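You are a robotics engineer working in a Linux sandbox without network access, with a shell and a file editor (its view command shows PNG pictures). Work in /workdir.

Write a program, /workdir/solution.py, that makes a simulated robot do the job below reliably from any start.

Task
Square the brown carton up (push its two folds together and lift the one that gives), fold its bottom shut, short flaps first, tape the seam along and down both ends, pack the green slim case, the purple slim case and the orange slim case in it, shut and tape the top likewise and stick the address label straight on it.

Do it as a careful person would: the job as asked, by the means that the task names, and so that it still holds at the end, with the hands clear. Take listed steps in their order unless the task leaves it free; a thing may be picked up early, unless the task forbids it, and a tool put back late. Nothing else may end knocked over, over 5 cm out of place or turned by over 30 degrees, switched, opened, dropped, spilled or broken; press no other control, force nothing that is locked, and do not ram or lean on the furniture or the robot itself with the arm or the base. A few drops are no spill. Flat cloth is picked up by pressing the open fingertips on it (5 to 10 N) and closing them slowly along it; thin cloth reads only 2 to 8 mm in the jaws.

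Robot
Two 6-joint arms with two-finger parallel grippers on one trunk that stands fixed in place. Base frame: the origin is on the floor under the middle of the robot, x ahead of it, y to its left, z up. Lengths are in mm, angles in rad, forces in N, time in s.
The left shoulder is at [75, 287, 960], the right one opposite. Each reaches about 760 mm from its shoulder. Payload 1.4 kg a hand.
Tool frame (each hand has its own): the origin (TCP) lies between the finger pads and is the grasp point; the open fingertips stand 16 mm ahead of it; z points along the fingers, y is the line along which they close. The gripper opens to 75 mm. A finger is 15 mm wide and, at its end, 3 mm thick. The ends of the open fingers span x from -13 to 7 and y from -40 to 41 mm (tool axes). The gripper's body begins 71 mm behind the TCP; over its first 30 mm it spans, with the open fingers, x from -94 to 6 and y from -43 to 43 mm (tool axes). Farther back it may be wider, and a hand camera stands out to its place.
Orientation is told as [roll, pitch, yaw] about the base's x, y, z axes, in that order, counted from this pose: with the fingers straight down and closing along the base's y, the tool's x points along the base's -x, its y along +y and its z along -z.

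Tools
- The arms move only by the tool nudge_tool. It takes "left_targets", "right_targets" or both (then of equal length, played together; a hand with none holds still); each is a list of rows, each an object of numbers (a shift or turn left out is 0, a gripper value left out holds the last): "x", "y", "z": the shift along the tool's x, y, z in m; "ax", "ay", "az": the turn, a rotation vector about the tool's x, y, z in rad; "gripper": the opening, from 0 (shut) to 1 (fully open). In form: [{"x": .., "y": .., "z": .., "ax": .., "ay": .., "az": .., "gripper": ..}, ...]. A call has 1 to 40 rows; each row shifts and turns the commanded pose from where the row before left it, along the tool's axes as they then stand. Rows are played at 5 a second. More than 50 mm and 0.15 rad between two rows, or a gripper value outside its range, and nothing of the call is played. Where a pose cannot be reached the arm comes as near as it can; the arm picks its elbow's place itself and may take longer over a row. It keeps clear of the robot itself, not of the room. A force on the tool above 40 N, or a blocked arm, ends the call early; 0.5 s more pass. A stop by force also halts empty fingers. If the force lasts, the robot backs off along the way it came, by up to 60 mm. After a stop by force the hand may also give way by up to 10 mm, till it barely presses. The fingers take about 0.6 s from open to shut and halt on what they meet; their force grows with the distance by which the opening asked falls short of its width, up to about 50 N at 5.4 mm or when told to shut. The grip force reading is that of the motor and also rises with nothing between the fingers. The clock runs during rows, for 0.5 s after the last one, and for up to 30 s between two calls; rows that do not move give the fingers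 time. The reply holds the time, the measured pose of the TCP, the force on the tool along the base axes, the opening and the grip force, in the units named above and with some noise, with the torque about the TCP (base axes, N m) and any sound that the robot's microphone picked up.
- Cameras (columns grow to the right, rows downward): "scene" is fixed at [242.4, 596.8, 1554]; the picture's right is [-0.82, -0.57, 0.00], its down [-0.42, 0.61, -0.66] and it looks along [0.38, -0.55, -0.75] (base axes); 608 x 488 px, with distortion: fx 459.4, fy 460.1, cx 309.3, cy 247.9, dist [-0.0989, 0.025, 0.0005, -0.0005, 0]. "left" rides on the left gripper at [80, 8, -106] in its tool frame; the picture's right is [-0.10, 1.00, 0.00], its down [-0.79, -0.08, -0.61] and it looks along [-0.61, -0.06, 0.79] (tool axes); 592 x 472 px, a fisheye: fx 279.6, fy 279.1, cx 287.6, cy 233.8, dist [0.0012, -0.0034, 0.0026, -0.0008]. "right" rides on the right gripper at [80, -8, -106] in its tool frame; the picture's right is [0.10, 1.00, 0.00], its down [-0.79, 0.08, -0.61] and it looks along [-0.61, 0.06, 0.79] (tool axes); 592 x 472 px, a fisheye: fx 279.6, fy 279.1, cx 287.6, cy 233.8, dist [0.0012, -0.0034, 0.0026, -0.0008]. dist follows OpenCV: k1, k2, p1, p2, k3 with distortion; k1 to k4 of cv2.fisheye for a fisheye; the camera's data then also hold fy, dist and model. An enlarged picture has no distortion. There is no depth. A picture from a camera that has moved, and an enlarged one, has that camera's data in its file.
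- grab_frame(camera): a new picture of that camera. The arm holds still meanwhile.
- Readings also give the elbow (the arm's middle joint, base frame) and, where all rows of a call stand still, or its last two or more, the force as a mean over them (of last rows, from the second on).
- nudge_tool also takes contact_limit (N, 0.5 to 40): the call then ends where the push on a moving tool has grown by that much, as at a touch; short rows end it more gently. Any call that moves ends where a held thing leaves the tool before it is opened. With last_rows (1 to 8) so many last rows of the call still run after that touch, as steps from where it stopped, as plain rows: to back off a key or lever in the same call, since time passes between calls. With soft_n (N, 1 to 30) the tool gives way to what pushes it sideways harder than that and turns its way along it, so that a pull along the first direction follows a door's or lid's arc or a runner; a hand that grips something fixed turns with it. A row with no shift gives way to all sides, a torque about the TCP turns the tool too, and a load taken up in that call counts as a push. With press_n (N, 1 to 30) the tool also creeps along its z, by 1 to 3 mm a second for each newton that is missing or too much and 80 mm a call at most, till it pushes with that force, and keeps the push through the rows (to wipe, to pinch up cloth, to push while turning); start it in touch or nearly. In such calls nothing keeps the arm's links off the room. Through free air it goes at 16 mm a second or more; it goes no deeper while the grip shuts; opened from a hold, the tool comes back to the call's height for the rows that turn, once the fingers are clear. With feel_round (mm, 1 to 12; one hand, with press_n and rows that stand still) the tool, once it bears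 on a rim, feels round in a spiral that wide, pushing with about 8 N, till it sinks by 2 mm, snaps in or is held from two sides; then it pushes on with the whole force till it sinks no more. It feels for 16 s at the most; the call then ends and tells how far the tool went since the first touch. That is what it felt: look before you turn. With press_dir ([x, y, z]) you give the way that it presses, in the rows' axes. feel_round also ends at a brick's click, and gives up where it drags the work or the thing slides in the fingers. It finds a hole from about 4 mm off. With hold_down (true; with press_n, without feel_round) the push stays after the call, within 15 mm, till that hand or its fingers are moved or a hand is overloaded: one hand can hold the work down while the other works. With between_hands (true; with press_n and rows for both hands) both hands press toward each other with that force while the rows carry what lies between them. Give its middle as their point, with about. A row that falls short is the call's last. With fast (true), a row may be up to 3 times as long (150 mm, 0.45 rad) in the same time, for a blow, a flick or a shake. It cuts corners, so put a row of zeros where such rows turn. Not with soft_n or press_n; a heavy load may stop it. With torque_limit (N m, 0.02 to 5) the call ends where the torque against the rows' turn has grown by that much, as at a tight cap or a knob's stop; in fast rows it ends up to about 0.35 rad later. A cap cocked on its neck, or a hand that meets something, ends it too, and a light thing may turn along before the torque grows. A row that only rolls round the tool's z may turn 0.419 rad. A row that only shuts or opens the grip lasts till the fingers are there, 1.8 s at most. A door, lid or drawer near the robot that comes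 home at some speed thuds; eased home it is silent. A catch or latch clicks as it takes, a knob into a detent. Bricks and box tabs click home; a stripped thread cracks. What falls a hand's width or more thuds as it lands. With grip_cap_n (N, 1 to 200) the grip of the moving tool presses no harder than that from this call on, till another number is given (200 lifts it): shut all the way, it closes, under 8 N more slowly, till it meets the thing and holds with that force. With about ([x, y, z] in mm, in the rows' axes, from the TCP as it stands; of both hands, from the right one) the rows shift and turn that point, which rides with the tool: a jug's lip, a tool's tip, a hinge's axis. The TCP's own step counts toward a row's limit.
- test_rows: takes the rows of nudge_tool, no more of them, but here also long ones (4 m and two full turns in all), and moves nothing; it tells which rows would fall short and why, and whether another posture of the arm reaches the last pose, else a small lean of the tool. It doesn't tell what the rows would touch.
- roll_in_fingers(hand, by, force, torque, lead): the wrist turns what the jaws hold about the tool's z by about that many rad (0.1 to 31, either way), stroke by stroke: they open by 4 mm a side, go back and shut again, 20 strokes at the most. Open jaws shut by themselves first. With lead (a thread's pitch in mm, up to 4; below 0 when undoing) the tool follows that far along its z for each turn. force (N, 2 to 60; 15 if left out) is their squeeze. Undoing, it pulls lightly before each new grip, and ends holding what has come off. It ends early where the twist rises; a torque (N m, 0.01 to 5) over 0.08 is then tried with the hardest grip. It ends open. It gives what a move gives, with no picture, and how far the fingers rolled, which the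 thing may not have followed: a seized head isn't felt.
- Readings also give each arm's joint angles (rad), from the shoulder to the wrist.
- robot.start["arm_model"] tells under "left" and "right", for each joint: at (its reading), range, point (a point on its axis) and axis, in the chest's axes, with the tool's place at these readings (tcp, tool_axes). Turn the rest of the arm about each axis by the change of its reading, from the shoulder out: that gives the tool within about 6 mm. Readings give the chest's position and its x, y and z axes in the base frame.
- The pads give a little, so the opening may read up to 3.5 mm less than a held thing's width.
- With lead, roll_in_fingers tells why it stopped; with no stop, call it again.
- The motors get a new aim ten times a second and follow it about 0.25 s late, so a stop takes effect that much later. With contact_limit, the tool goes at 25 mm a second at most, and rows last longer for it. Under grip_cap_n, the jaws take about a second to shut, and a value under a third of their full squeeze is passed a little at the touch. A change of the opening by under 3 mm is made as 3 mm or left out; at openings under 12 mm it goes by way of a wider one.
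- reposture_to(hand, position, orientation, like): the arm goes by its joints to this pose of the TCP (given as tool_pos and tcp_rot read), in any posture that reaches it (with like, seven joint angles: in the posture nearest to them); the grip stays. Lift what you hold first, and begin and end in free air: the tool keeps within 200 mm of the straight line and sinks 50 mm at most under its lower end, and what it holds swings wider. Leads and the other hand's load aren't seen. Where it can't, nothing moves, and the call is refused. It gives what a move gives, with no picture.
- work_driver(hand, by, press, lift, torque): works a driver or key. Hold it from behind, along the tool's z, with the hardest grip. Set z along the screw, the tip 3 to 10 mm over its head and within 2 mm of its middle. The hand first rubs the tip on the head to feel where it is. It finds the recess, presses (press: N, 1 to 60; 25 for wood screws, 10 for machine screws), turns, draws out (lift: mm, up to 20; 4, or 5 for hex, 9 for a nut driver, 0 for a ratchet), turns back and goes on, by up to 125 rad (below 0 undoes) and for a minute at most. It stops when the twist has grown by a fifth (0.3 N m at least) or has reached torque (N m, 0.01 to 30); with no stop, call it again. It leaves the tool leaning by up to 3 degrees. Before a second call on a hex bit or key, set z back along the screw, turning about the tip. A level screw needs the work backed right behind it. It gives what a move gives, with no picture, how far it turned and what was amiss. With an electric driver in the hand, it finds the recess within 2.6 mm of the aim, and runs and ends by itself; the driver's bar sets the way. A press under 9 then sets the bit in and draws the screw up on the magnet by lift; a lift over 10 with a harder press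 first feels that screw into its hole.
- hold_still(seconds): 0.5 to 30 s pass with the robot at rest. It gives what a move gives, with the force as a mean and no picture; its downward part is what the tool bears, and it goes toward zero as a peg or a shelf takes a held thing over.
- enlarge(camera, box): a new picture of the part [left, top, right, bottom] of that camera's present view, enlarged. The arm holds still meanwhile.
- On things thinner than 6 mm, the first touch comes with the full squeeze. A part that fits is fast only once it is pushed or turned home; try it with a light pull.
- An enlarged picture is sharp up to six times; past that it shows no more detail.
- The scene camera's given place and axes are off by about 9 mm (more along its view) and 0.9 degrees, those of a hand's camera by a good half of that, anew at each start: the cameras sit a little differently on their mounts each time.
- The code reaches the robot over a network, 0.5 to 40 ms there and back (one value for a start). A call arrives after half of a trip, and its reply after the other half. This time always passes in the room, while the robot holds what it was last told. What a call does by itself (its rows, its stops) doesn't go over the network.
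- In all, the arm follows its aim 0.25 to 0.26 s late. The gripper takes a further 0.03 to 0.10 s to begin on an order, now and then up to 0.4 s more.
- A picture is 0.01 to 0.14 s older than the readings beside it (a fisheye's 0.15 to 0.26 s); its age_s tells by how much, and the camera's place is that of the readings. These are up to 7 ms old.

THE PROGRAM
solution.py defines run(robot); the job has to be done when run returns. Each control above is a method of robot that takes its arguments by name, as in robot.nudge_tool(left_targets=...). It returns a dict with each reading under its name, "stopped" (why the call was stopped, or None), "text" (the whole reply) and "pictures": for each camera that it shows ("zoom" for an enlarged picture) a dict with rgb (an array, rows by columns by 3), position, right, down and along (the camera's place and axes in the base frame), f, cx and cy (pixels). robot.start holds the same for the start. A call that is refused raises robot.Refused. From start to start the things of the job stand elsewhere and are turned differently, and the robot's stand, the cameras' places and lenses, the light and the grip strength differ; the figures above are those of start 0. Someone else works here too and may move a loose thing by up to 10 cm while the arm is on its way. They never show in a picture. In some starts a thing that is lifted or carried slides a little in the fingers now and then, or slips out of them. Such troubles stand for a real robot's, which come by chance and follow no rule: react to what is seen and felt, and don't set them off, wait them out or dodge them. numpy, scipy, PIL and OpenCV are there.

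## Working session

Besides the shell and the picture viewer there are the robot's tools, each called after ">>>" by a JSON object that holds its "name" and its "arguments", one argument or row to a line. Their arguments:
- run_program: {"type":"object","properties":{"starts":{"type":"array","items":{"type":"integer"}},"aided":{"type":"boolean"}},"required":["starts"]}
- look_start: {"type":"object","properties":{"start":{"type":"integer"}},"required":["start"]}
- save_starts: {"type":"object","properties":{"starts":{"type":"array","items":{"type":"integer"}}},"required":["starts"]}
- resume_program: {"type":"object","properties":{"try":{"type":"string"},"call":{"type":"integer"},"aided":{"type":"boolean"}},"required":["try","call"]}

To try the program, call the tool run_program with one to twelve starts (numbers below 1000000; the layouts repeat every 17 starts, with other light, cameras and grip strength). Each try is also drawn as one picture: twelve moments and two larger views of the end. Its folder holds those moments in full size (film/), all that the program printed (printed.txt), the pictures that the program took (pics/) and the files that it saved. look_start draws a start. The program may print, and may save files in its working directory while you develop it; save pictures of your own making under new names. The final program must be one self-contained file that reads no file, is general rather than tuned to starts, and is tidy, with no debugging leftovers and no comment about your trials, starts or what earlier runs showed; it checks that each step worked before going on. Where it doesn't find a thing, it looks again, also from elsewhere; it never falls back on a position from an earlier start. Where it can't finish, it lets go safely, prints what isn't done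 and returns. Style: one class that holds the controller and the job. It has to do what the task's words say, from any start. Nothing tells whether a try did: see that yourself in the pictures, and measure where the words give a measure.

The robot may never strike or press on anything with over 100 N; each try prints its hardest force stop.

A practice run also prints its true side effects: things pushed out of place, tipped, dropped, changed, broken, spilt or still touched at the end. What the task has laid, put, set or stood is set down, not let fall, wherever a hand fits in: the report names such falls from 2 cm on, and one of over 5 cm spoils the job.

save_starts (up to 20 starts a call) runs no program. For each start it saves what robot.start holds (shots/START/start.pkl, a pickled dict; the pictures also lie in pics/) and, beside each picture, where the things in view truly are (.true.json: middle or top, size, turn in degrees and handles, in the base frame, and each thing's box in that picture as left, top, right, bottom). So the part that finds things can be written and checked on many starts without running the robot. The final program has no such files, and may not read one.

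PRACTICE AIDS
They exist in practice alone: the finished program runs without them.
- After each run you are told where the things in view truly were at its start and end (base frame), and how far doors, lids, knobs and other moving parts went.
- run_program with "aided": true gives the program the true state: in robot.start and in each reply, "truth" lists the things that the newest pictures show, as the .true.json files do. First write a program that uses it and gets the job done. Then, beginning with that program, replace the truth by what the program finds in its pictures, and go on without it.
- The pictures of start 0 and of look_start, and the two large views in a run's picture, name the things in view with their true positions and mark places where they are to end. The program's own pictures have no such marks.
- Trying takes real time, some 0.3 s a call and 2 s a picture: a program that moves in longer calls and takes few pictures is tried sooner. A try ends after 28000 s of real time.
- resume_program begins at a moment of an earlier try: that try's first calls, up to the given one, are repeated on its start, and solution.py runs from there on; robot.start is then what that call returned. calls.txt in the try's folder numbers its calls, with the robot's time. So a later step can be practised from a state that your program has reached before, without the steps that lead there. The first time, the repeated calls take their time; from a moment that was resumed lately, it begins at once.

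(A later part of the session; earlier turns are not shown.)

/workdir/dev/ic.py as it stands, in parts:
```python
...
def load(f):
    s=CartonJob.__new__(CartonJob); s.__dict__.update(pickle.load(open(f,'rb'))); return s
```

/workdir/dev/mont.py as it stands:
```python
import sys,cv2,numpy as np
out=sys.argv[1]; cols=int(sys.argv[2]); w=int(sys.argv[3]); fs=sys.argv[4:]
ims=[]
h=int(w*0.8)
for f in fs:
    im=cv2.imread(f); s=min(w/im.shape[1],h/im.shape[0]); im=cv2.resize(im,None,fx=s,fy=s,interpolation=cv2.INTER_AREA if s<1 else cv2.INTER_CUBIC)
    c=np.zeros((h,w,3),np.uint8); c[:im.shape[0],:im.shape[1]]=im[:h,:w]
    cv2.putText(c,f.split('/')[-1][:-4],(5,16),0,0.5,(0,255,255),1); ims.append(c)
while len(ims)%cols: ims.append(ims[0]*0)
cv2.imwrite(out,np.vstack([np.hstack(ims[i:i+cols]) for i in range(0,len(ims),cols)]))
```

```bash
cd /workdir; cat src/6_open.py | head -150; cat src/5_find.py; wc -l runs/136_start134/calls.txt; head -5 runs/136_start134/calls.txt; ls runs/136_start134/pics | wc -l
```

```text
    # ---- Squaring the carton and standing it up ----

    def take_stock(self):
        """Finds all things, and chooses where between them the carton is worked on."""
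        shots = self.looks()
        for name in THINGS:
            self.find(name, shots=shots)
        self.table = self.places['flat carton'][2]
        self.front = min(self.footprint(name)[:, 0].min() for name in THINGS)
        self.require(room_from(self.footprint('address label')) < 40, 'the table has no free room to work on the carton')
        self.gun_home = self.places['tape gun']
        for name in CASES * 2:
            if room_from(self.footprint(name)) > -40:
                self.drag_case(name, lambda place: self.way_out(name, place))
                self.find(name)
        right = np.vstack([self.footprint(name) for name in (*CASES, 'address label')])
        x = np.clip(self.front + 100, 385, 440)
        y = np.clip((right[:, 1] + 157 - .7 * abs(right[:, 0] - x + 32)).max(), 65, 110)
        self.room = room_from(right), self.footprint('tape gun')[:, 1].min() - 10
        self.work = vec(x, y, 23 + .09 * (x - 385))
        self.packing = vec(np.clip(self.front + 60, 385, 410), np.clip(self.room[0] + 112, 15, 50), 0)

    def footprint(self, name):
        if name == 'address label':
            return lying(block((-57, 86), (-60, 60), (0,)), *self.places[name])
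        return np.vstack(THINGS[name][1](*self.places[name]))

    def way_out(self, name, place):
        """The nearest place outside the carton's room to which a case slides without meeting anything."""
        others = [other for other in THINGS if other != name]
        least = min(self.gap(case_shape(*place), *others), 12) - 3
        ways = [vec(cos(angle), sin(angle), 0, 0) for angle in range(-135, 1, 15)]
        for far in range(40, 240, 20):
            ways = [way for way in ways if self.gap(case_shape(*(place + way * far)), *others) > least]
            for way in ways:
                if room_from(case_shape(*(place + way * (far - 20)))[0]) < -50:
                    return place + way * far
        return place

    @staticmethod
    def tilted(hand, across, tilt, pitch):
        """Fingers down and closing along `across`, the wrist leaned to the hand's own side and back."""
        ahead = cross(across, UP)
        return turn(across, -pitch) @ leaned(-ahead, across * SIDE[hand] * tilt)

    def drag_flat(self):
        """Slides the flat carton by two fingertips to where there is room at both of its folds."""
        right, left = self.room
        goal = vec(max(self.work[0], 440), min(right + 275, (right + left) / 2 + 10), self.table, 0)

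        def tips(place, height=0., force=ZERO):
            middle, ahead, across = axes_of(place)
            middle[2] = self.table + 10 + height
            return {hand: self.roomiest(hand, [Aim(middle + across * offset - ahead * 35, self.tilted(hand, across, 20, pitch),
                                                   force=force, grip=0) for pitch in range(18, -20, -3)])
                    for hand, offset in (('left', 160), ('right', -60))}

        for within in (14, 18, 22, 26):
            place = self.find('flat carton')
            if length(place[:2] - goal[:2]) < within and abs(place[3]) < .3 * within:
                return
            place = self.come_to(lambda: self.find('flat carton'), lambda found: tips(found, 70))
            self.together(tips(place, 8))
            self.touch(tips(place), -UP, 6)
            starts = {hand: self.point(hand) - aim.p for hand, aim in tips(place).items()}
            path = [tips(place + share * (goal - place), force=-6 * UP) for share in (.33, .67, 1)]
            pull = {hand: path[-1][hand].p - aim.p for hand, aim in tips(place).items()}
            self.together(*({hand: shifted(aim, starts[hand], force=aim.force + 2.5 * pull[hand] / (length(pull[hand]) + 10))
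                             for hand, aim in stage.items()} for stage in path), step=10)
            self.lift_off(*HANDS)
            self.places['flat carton'] = goal
            self.park(*HANDS)
        raise RuntimeError('the flat carton could not be slid into place')

    def lift_off(self, *hands, by=60 * UP):
        """Eases these hands' push where they are and lifts them."""
        eased = {hand: Aim(self.point(hand), self.aim[hand].R, self.aim[hand].at) for hand in hands}
        self.move(**{hand: [aim, shifted(aim, 12 * UP), shifted(aim, by)] for hand, aim in eased.items()}, step=15)

    def square(self):
        """Pushes the two folds together, lifts the right one as it gives, and bends the creases past square."""
        gap = 19
        jig = vec(-1, gap / 2 + 2.2, 16)
        rest = (gap + 4.4) * sin(23)

        def at_folds(place, wide, height=0., squeeze=0., down=0.):
            middle, _, across = axes_of(place)
            middle[2] = self.table + height
            return {'left': Aim(middle + across * (196 + wide) + UP, self.tilted('left', across, 22, 0), TIP,
                                -across * squeeze - UP * down, 0),
                    'right': Aim(middle - across * (196 + wide) + UP * rest, self.tilted('right', across, 23, 0), jig,
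                                 across * squeeze - UP * down, gap)}

        def grasped(place):
            """The place between the fingertips, which is nearer than the carton's where things crowd the hands."""
            places = [place - np.r_[back * axes_of(place)[1], 0] for back in (0, 12, 24, 36)]
            return max(places, key=lambda at: min(14, *(self.clearance(hand, aim, 'address label', 'tape gun')
                                                        for hand, aim in at_folds(at, 12).items())))

        place = grasped(self.come_to(lambda: self.find('flat carton'), lambda found: at_folds(grasped(found), 12, 70)))
        across = axes_of(place)[2]
        self.together(at_folds(place, 12, 10))
        self.settle(*HANDS, within=2.5)
        self.touch(at_folds(place, 12), -UP, 3)
        floor = {hand: self.point(hand)[2] - aim.p[2] for hand, aim in at_folds(place, 0).items()}
        self.together({hand: shifted(aim, UP * floor[hand]) for hand, aim in at_folds(place, -2, 0, 4, 3).items()}, step=5)
        self.table += np.mean(list(floor.values()))
        left, right = self.point('left'), self.point('right')
        self.require(abs((left - right) @ across - 392) < 12, 'the fingertips missed the folds')
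        for squeeze in (9, 16):
            self.move(**{hand: shifted(self.aim[hand], p=p, force=-SIDE[hand] * squeeze * across - 4 * UP)
                         for hand, p in zip(HANDS, (left, right))})
            self.require((self.point('left') - self.point('right')) @ across > 355, 'a fingertip slipped off its fold')
        crease = (left + right) / 2 - 25 * across
        crease[2] = right[2] - 6
        slide = np.clip(self.room[0] + 155, 75, 110) + 85 - crease[1]

        def opened(angle, rocked, squeeze, left_tilt, right_tilt, slid):
            """The folds of the carton opened by `angle` and rocked to the right about its lower crease."""
            origin = crease + across * slide * slid
            a = origin + 217 * (across * cos(rocked) + UP * sin(rocked))
            c = origin + 168 * (UP * sin(angle - rocked) - across * cos(angle - rocked))
            c[2] = max(c[2], right[2])
            force = unit(c - a) * squeeze
            pitches = range(0, 50, 5) if angle > 20 else (0,)
            return {'left': self.roomiest('left', [Aim(a, self.tilted('left', across, left_tilt, pitch), TIP,
                                                       force - UP * (1 if rocked else 3)) for pitch in pitches]),
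                    'right': self.roomiest('right', [Aim(c, self.tilted('right', across, right_tilt, pitch), jig,
                                                         -force - UP * (rocked > 0)) for pitch in pitches])}

        self.together(opened(8, 0, 16, 22, 23, 0), opened(15, 0, 15, 22, 28, 0), opened(25, 0, 12, 22, 35, 0), step=7)
        self.require(self.point('right')[2] > right[2] + 25 and min(length(self.push(hand)) for hand in HANDS) > 5,
                     'the fold did not rise')
        self.together(*(opened(*stage) for stage in ((40, 8, 8, 30, 42, .1), (60, 24, 6, 45, 50, .3), (90, 38, 4.5, 55, 55, .6),
                                                     (110, 45, 4, 60, 58, .8), (128, 50, 4, 62, 60, 1))), step=10)
        self.call('hold_still', seconds=22)
        self.together(*(opened(*stage, 1) for stage in ((125, 64, 3, 58, 55), (121, 78, 3, 54, 50), (113, 92, 2, 49, 43),
                                                        (103, 101, 1, 45, 38))), step=7)
        left, right = (self.aim[hand]._replace(force=ZERO) for hand in HANDS)
        self.move([shifted(left, 25 * (across + UP)), shifted(left, 130 * across + 30 * UP, R=self.tilted('left', across, 45, 25))],
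                  [shifted(right, 5 * UP - 15 * across), shifted(right, 90 * UP - 50 * across)], step=12)
        self.park(*HANDS)
        self.places['tube'] = vec(*(crease + across * (slide - 85) + (self.places['flat carton'] - place)[:3])[:2],
                                  self.table, place[3], 0, 0, 0, 0)
        self.require(abs(self.find_tube()[5]) < 14, 'the carton did not stay square')

    def find_tube(self):
        self.places['tube'] = self.follow(tube_shape, [self.places['tube']], TUBE_STEPS)
        return self.places['tube']

    # ---- Finding things ----

    def looks(self, cameras=CAMERAS):
        return [self.look(camera) for camera in cameras]

    def search(self, see, cameras=CAMERAS, shots=None):
        """What `see` makes of these cameras' pictures. While that is None, their hands look from elsewhere."""
        found = see(shots or self.looks(cameras))
        if found is not None or 'scene' not in cameras:
            return found
        free = [hand for hand in HANDS if hand in cameras]
        before = {hand: self.aim[hand] for hand in free}
        self.retreat(*free)
        above = {hand: self.aim[hand] for hand in free}
        for degrees in LOOKOUTS[:len(free) + 1]:
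            if found is None:
                self.move(**{hand: self.posture(hand, degrees, None) for hand in free}, by_joints=True, rest=2)
                found = see(self.looks(cameras))
        self.together(above, by_joints=True)
        self.together(before)
        return found

    def spot(self, name, shots, near=None):
        """Place and heading of a thing on the table, or None if these pictures do not show it."""
        kind, shape, size, height, radius = THINGS[name]
        shots = [dict(shot, screens=shot['screens'] + self.screens) for shot in shots]
        centre, reach = (vec(500, 100, 0), 560) if near is None else (vec(*near[:2], 0), radius + 110)
        guess = sweep(shots, kind, size, centre + UP * (self.table + height), reach) - (0, 0, height, 0)
        flips = (0,) if shape is not gun_shape else (0, 180) if near is None else (180 * (cos(guess[3] - near[3]) < 0),)
        starts = [guess + (0, 0, 0, flip) for flip in flips] + [near] * (shape is gun_shape and near is not None)
        fits = [fit(shots, kind, shape, np.r_[start[:2], self.table, start[3]], (6, 6, 2 * (len(shots) > 1), 3), radius)
                for start in starts]
        fits = [(place, quality, leftover(shots, kind, shape(*place), radius)) for place, quality in fits]
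        place, quality, left = max(fits, key=lambda found: found[1] - found[2])
        least, most = (.7, .12) if len(shots) == 1 else {'card': (.5, np.inf), 'white': (.35, .3)}.get(kind, (.5, .3))
        plain = quality > least and left < most
        return place if plain and abs(place[2] - self.table) < 25 else None

    def find(self, name, cameras=CAMERAS, shots=None):
        """Where a thing lies now. It is sought where it lay before, and then all over the table.

        For what is to be gripped, the camera of a hand close by counts first, since it shares that hand's errors.
        """

        def see(pictures):
            near = self.places.get(name)
            alone = [[shot] for shot in pictures if name in ('tape gun', *CASES)]
            close = [shots for shots in alone if near is not None and length(shots[0]['place'] - near[:3]) < 310]
            trials = [(shots, near) for shots in (*close, pictures)] + [(pictures, None)] * (near is not None)
            for trial in trials + [(shots, near) for shots in alone]:
                if (found := self.spot(name, *trial)) is not None:
                    return found

        place = self.search(see, cameras, shots)
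        self.require(place is not None, f'the {name} was not found')
        self.places[name] = place
        return place

    def retreat(self, *hands, height=300):
        """Lifts these hands straight up till they pass over all that stands on the table."""
        for hand in hands:
            self.aim_here(hand)
        low = {hand: self.table + height - self.point(hand)[2] for hand in hands}
        if any(rise > 0 for rise in low.values()):
            self.move(**{hand: shifted(self.aim[hand], UP * rise) for hand, rise in low.items() if rise > 0})

    def come_to(self, find, hover):
        """Takes the hands to hover(place) and looks again, till the thing is still where they went."""
        place = find()
        for _ in range(4):
            self.move(**hover(place), by_joints=True, rest=2)
            earlier, place = place, find()
            if length(place[:2] - earlier[:2]) < 15:
                return place
        raise RuntimeError('a thing kept moving')

    def match(self, shape, guesses, steps, shots):
        """The values of the carton's shape near one of the guesses, or None if the pictures show no such shape."""
        fits = [fit(shots, 'card', shape, guess, steps, 290) for guess in guesses]
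        fits = [(values, quality, leftover(shots, 'card', shape(*values), 290)) for values, quality in fits]
        values, quality, left = max(fits, key=lambda found: found[1] - 2 * found[2])
        if quality < .85 - .05 * len(self.packed) or left > .06:
            return None
        self.screens = shape(*values)
        return values

    def follow(self, shape, guesses, steps, cameras=CAMERAS):
        values = self.search(lambda shots: self.match(shape, guesses, steps, shots), cameras)
        self.require(values is not None, 'the carton is not as it should be')
        return values
3489 runs/136_start134/calls.txt
1 4.8 s nudge_tool
2 5.5 s reposture_to
3 6.3 s reposture_to
4 6.3 s grab_frame
5 10.7 s nudge_tool
2678
```

```bash
cd /workdir; grep -n -i "stop\|block" runs/136_start134/calls.txt | head -20; ls runs/136_start134/pics | grep scene.png | tr '\n' ' '; python3 -c "
import pickle
d=pickle.load(open('dev/layouts.pk','rb'))
for k in d: print(k,d[k] if not isinstance(d[k],dict) else {n:[round(x) for x in v] for n,v in d[k].items()})
" | cut -c1-400
```

```text
000_scene.png 005_scene.png 073_scene.png 076_scene.png 080_scene.png 083_scene.png 087_scene.png 1000_scene.png 1015_scene.png 101_scene.png 1028_scene.png 1031_scene.png 1034_scene.png 1049_scene.png 104_scene.png 1054_scene.png 1064_scene.png 1076_scene.png 1078_scene.png 1081_scene.png 108_scene.png 1148_scene.png 1163_scene.png 1168_scene.png 1171_scene.png 1174_scene.png 1179_scene.png 1183_scene.png 1199_scene.png 1202_scene.png 1205_scene.png 1210_scene.png 1213_scene.png 1217_scene.png 1234_scene.png 1242_scene.png 1245_scene.png 1248_scene.png 1252_scene.png 1264_scene.png 1267_scene.png 1270_scene.png 1274_scene.png 1288_scene.png 1289_scene.png 1306_scene.png 1309_scene.png 1312_scene.png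 1316_scene.png 131_scene.png 1327_scene.png 1328_scene.png 134_scene.png 1356_scene.png 1359_scene.png 1362_scene.png 1365_scene.png 1369_scene.png 1386_scene.png 1389_scene.png 138_scene.png 1393_scene.png 1408_scene.png 1411_scene.png 1414_scene.png 1417_scene.png 1421_scene.png 1438_scene.png 1441_scene.png 1445_scene.png 1464_scene.png 1467_scene.png 1471_scene.png 1488_scene.png 1496_scene.png 1499_scene.png 1502_scene.png 1505_scene.png 1509_scene.png 1523_scene.png 1526_scene.png 1530_scene.png 1548_scene.png 1551_scene.png 1554_scene.png 1557_scene.png 1561_scene.png 1578_scene.png 1581_scene.png 1585_scene.png 1603_scene.png 1606_scene.png 1609_scene.png 1612_scene.png 1616_scene.png 161_scene.png 1632_scene.png 1635_scene.png 1639_scene.png 164_scene.png 1657_scene.png 165_scene.png 1660_scene.png 1663_scene.png 1666_scene.png 1670_scene.png 1687_scene.png 168_scene.png 1690_scene.png 1694_scene.png 1712_scene.png 1715_scene.png 1718_scene.png 1721_scene.png 1725_scene.png 1742_scene.png 1745_scene.png 1749_scene.png 1767_scene.png 1770_scene.png 1773_scene.png 1776_scene.png 1780_scene.png 1797_scene.png 1800_scene.png 1804_scene.png 1822_scene.png 1825_scene.png 1829_scene.png 1844_scene.png 1847_scene.png 1851_scene.png 185_scene.png 1862_scene.png 1865_scene.png 1869_scene.png 1889_scene.png 188_scene.png 1897_scene.png 1900_scene.png 1903_scene.png 1906_scene.png 1910_scene.png 191_scene.png 1930_scene.png 1933_scene.png 1937_scene.png 194_scene.png 1955_scene.png 1958_scene.png 1961_scene.png 1964_scene.png 1968_scene.png 1986_scene.png 1989_scene.png 198_scene.png 1993_scene.png 2011_scene.png 2014_scene.png 2017_scene.png 2020_scene.png 2024_scene.png 2041_scene.png 2044_scene.png 2048_scene.png 2066_scene.png 2069_scene.png 2072_scene.png 2075_scene.png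 2079_scene.png 2098_scene.png 2101_scene.png 2105_scene.png 2123_scene.png 2126_scene.png 2129_scene.png 2132_scene.png 2136_scene.png 2153_scene.png 2156_scene.png 2160_scene.png 2178_scene.png 2181_scene.png 2184_scene.png 2187_scene.png 2191_scene.png 219_scene.png 2206_scene.png 2209_scene.png 2213_scene.png 222_scene.png 2231_scene.png 2234_scene.png 2238_scene.png 2254_scene.png 2257_scene.png 2261_scene.png 2272_scene.png 2275_scene.png 2279_scene.png 2299_scene.png 2319_scene.png 2322_scene.png 2325_scene.png 2328_scene.png 2332_scene.png 2349_scene.png 2352_scene.png 2356_scene.png 2374_scene.png 2377_scene.png 2380_scene.png 2383_scene.png 2387_scene.png 2407_scene.png 2410_scene.png 2414_scene.png 2432_scene.png 2435_scene.png 2438_scene.png 2441_scene.png 2445_scene.png 2462_scene.png 2465_scene.png 2469_scene.png 246_scene.png 2487_scene.png 2490_scene.png 2493_scene.png 2496_scene.png 2500_scene.png 2517_scene.png 2520_scene.png 2524_scene.png 2542_scene.png 2545_scene.png 2548_scene.png 2551_scene.png 2555_scene.png 2572_scene.png 2575_scene.png 2579_scene.png 2597_scene.png 2600_scene.png 2603_scene.png 2606_scene.png 2610_scene.png 2627_scene.png 2630_scene.png 2634_scene.png 264_scene.png 2652_scene.png 2655_scene.png 2659_scene.png 2676_scene.png 2679_scene.png 2683_scene.png 2694_scene.png 2697_scene.png 2701_scene.png 2721_scene.png 2729_scene.png 2732_scene.png 2735_scene.png 2738_scene.png 2742_scene.png 2762_scene.png 2765_scene.png 2769_scene.png 2787_scene.png 2790_scene.png 2793_scene.png 2796_scene.png 2800_scene.png 2817_scene.png 2820_scene.png 2824_scene.png 2842_scene.png 2845_scene.png 2848_scene.png 2851_scene.png 2855_scene.png 286_scene.png 2873_scene.png 2876_scene.png 2880_scene.png 2898_scene.png 289_scene.png 2901_scene.png 2904_scene.png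 2907_scene.png 2911_scene.png 2928_scene.png 292_scene.png 2931_scene.png 2935_scene.png 2953_scene.png 2956_scene.png 2959_scene.png 2962_scene.png 2966_scene.png 296_scene.png 2985_scene.png 2988_scene.png 2992_scene.png 3010_scene.png 3013_scene.png 3016_scene.png 3019_scene.png 3023_scene.png 3039_scene.png 3042_scene.png 3046_scene.png 3064_scene.png 3067_scene.png 3071_scene.png 307_scene.png 3086_scene.png 3089_scene.png 3093_scene.png 3104_scene.png 3107_scene.png 3111_scene.png 3131_scene.png 3139_scene.png 3142_scene.png 3145_scene.png 3148_scene.png 3152_scene.png 3172_scene.png 3175_scene.png 3179_scene.png 3197_scene.png 3200_scene.png 3203_scene.png 3206_scene.png 3210_scene.png 3227_scene.png 3230_scene.png 3234_scene.png 324_scene.png 3252_scene.png 3255_scene.png 3258_scene.png 3261_scene.png 3265_scene.png 3280_scene.png 3283_scene.png 3287_scene.png 3305_scene.png 3308_scene.png 3311_scene.png 3314_scene.png 3318_scene.png 3335_scene.png 3338_scene.png 3342_scene.png 3360_scene.png 3363_scene.png 3366_scene.png 3369_scene.png 3373_scene.png 337_scene.png 3389_scene.png 3392_scene.png 3396_scene.png 339_scene.png 3414_scene.png 3417_scene.png 3420_scene.png 3423_scene.png 3427_scene.png 342_scene.png 3444_scene.png 3447_scene.png 3451_scene.png 3469_scene.png 3472_scene.png 3476_scene.png 3493_scene.png 3496_scene.png 3500_scene.png 3511_scene.png 3512_scene.png 3515_scene.png 3529_scene.png 414_scene.png 429_scene.png 442_scene.png 445_scene.png 448_scene.png 463_scene.png 468_scene.png 478_scene.png 490_scene.png 492_scene.png 495_scene.png 564_scene.png 579_scene.png 592_scene.png 595_scene.png 598_scene.png 613_scene.png 618_scene.png 621_scene.png 625_scene.png 637_scene.png 645_scene.png 657_scene.png 659_scene.png 662_scene.png 737_scene.png 752_scene.png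 765_scene.png 768_scene.png 771_scene.png 786_scene.png 791_scene.png 794_scene.png 798_scene.png 808_scene.png 818_scene.png 830_scene.png 832_scene.png 835_scene.png 865_scene.png 866_scene.png 869_scene.png 882_scene.png 885_scene.png 888_scene.png 903_scene.png 908_scene.png 915_scene.png 927_scene.png 929_scene.png 932_scene.png Traceback (most recent call last):
  File "<string>", line 4, in <module>
    for k in d: print(k,d[k] if not isinstance(d[k],dict) else {n:[round(x) for x in v] for n,v in d[k].items()})
                                                                   ~~~~~^^^
TypeError: type list doesn't define __round__ method
```

```bash
cd /workdir; P=runs/136_start134/pics; python3 dev/mont.py dev/a.png 4 480 $P/073_scene.png $P/337_scene.png $P/414_scene.png $P/442_scene.png $P/468_scene.png $P/564_scene.png $P/618_scene.png $P/737_scene.png $P/791_scene.png $P/865_scene.png $P/908_scene.png $P/1054_scene.png; python3 dev/mont.py dev/m0.png 4 480 $P/1168_scene.png $P/1217_scene.png $P/1356_scene.png $P/1386_scene.png $P/1408_scene.png $P/1438_scene.png $P/1464_scene.png $P/1496_scene.png $P/1548_scene.png $P/1603_scene.png $P/1657_scene.png $P/1822_scene.png
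```

```text
(no output)
```

View /workdir/dev/a.png

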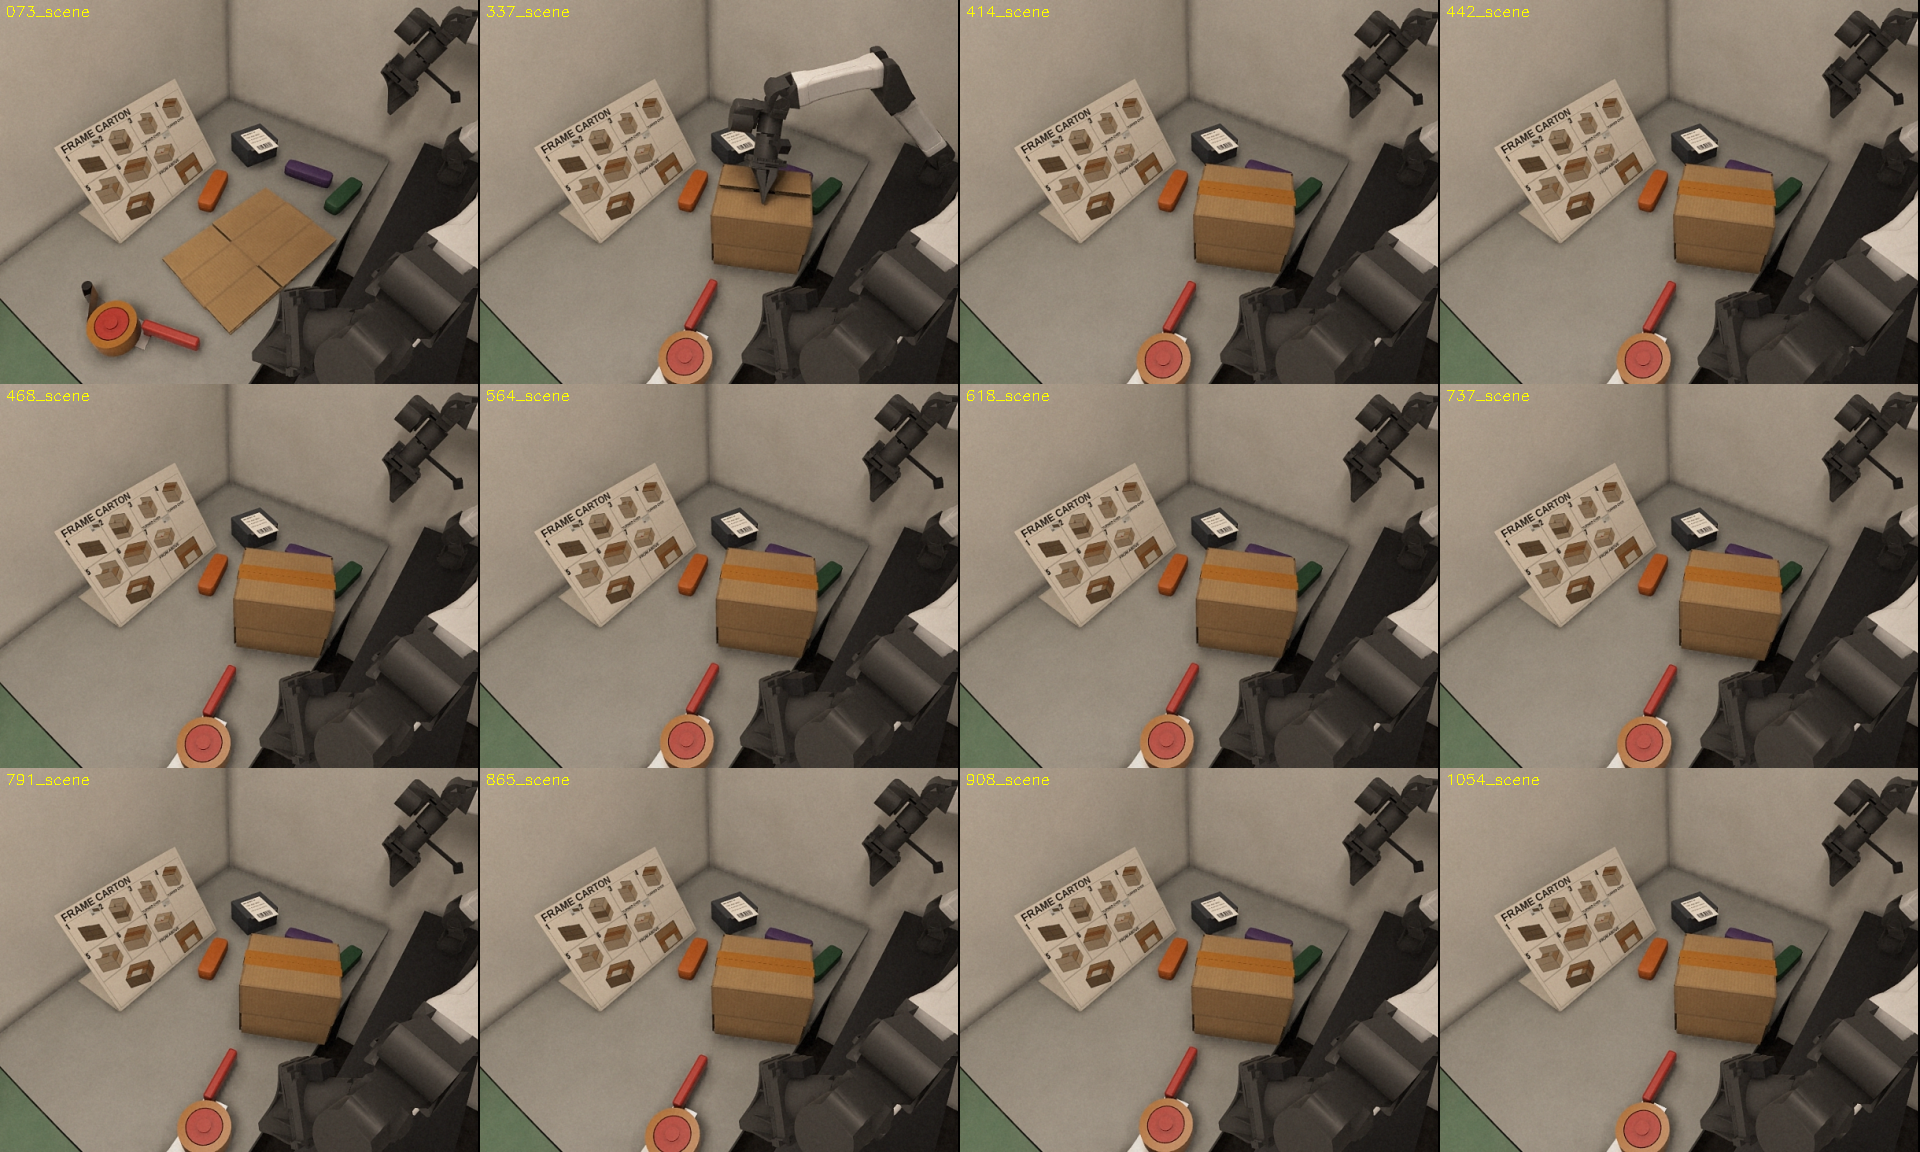

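View /workdir/dev/m0.png

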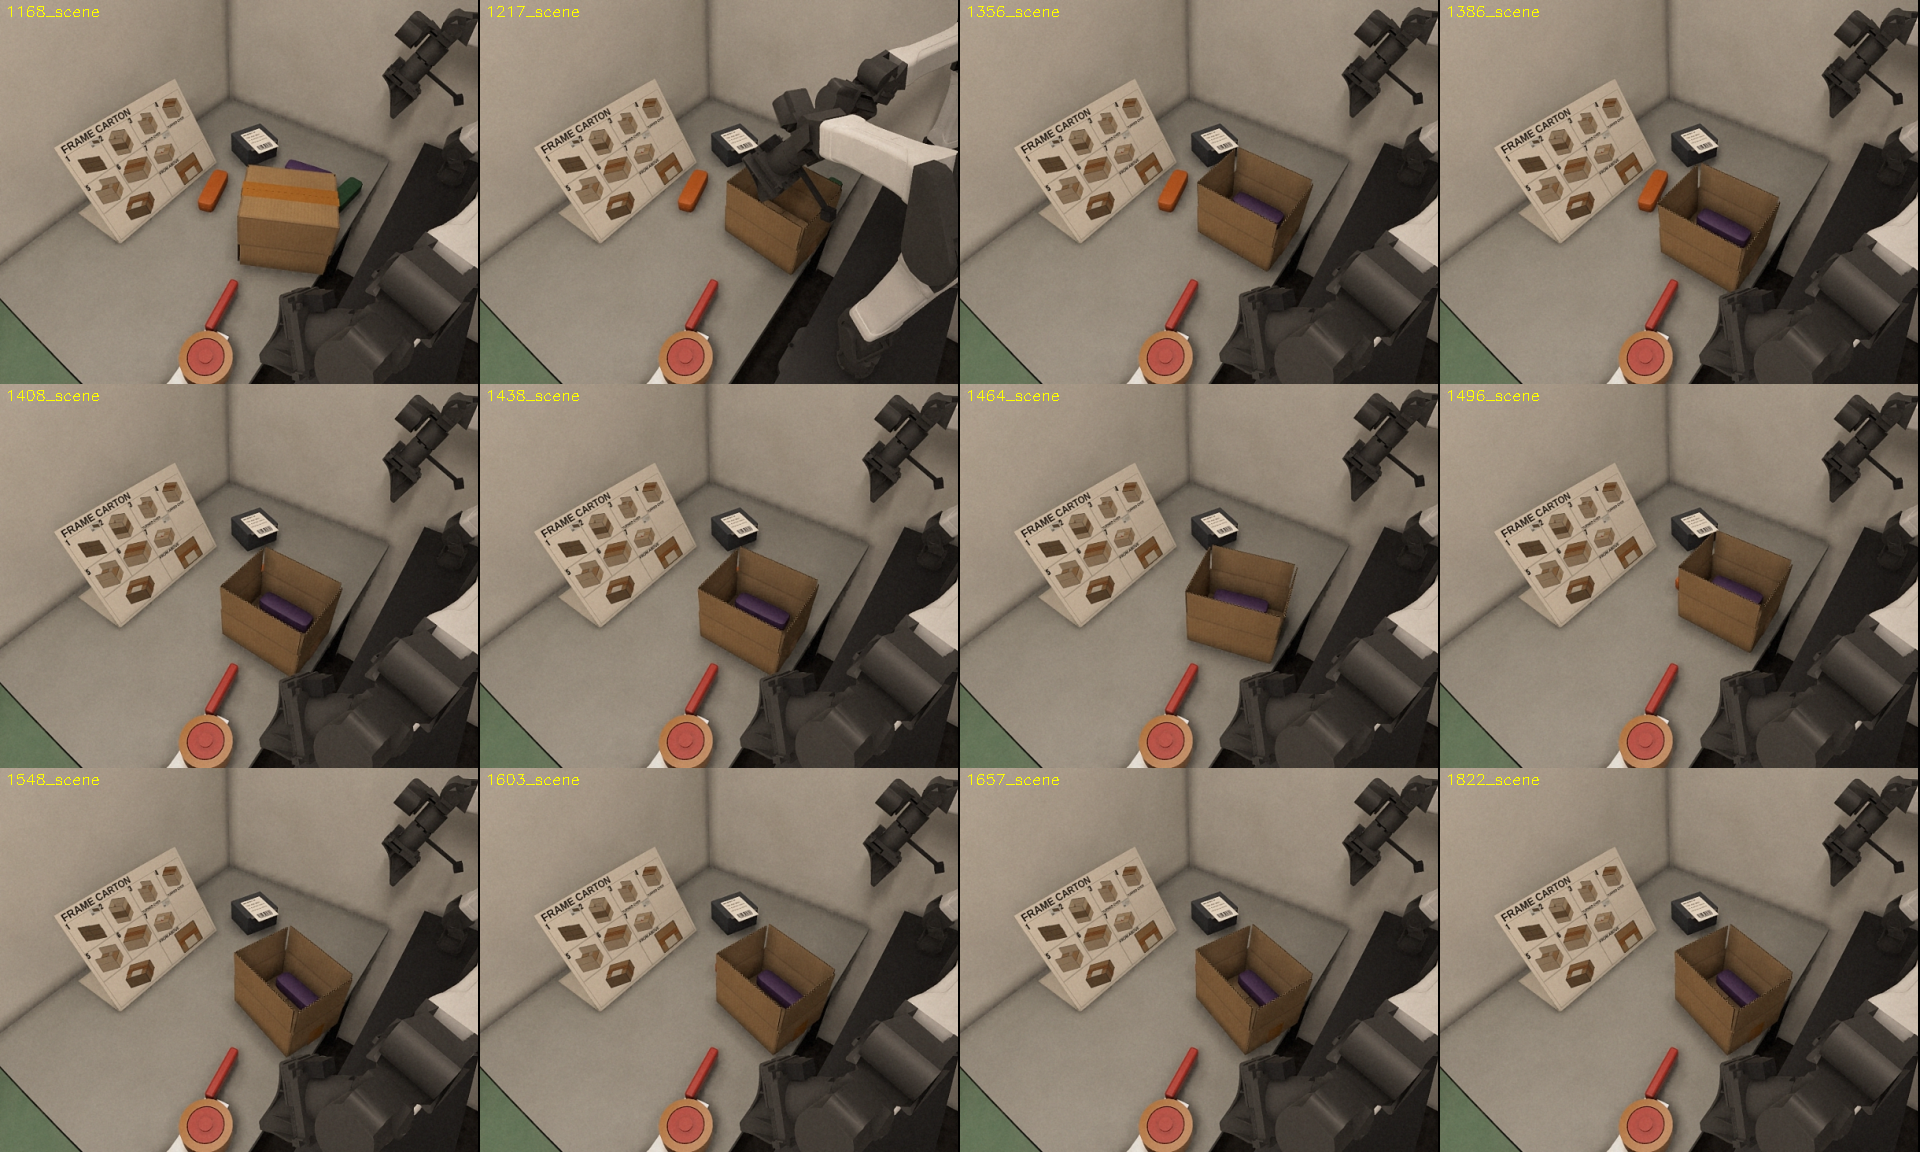

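```bash
cd /workdir; P=runs/136_start134/pics; ls $P | grep png | sort -n | awk -F_ '$1>412 && $1<470' | tr '\n' ' '; echo; ls $P | grep png | sort -n | awk -F_ '$1>1350 && $1<1560' | tr '\n' ' '
```

```text
413_right.png 414_scene.png 417_left.png 423_right.png 428_right.png 429_scene.png 440_left.png 441_right.png 442_scene.png 443_left.png 444_right.png 445_scene.png 446_left.png 447_right.png 448_scene.png 451_left.png 457_right.png 462_right.png 463_scene.png 466_left.png 467_right.png 468_scene.png 
1351_right.png 1354_left.png 1355_right.png 1356_scene.png 1357_left.png 1358_right.png 1359_scene.png 1360_left.png 1361_right.png 1362_scene.png 1363_left.png 1364_right.png 1365_scene.png 1367_left.png 1368_right.png 1369_scene.png 1384_left.png 1385_right.png 1386_scene.png 1387_left.png 1388_right.png 1389_scene.png 1391_left.png 1392_right.png 1393_scene.png 1406_left.png 1407_right.png 1408_scene.png 1409_left.png 1410_right.png 1411_scene.png 1412_left.png 1413_right.png 1414_scene.png 1415_left.png 1416_right.png 1417_scene.png 1419_left.png 1420_right.png 1421_scene.png 1436_left.png 1437_right.png 1438_scene.png 1439_left.png 1440_right.png 1441_scene.png 1443_left.png 1444_right.png 1445_scene.png 1462_left.png 1463_right.png 1464_scene.png 1465_left.png 1466_right.png 1467_scene.png 1469_left.png 1470_right.png 1471_scene.png 1486_left.png 1487_right.png 1488_scene.png 1491_right.png 1494_left.png 1495_right.png 1496_scene.png 1497_left.png 1498_right.png 1499_scene.png 1500_left.png 1501_right.png 1502_scene.png 1503_left.png 1504_right.png 1505_scene.png 1507_left.png 1508_right.png 1509_scene.png 1521_left.png 1522_right.png 1523_scene.png 1524_left.png 1525_right.png 1526_scene.png 1528_left.png 1529_right.png 1530_scene.png 1546_left.png 1547_right.png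 1548_scene.png 1549_left.png 1550_right.png 1551_scene.png 1552_left.png 1553_right.png 1554_scene.png 1555_left.png 1556_right.png 1557_scene.png 1559_left.png 
```

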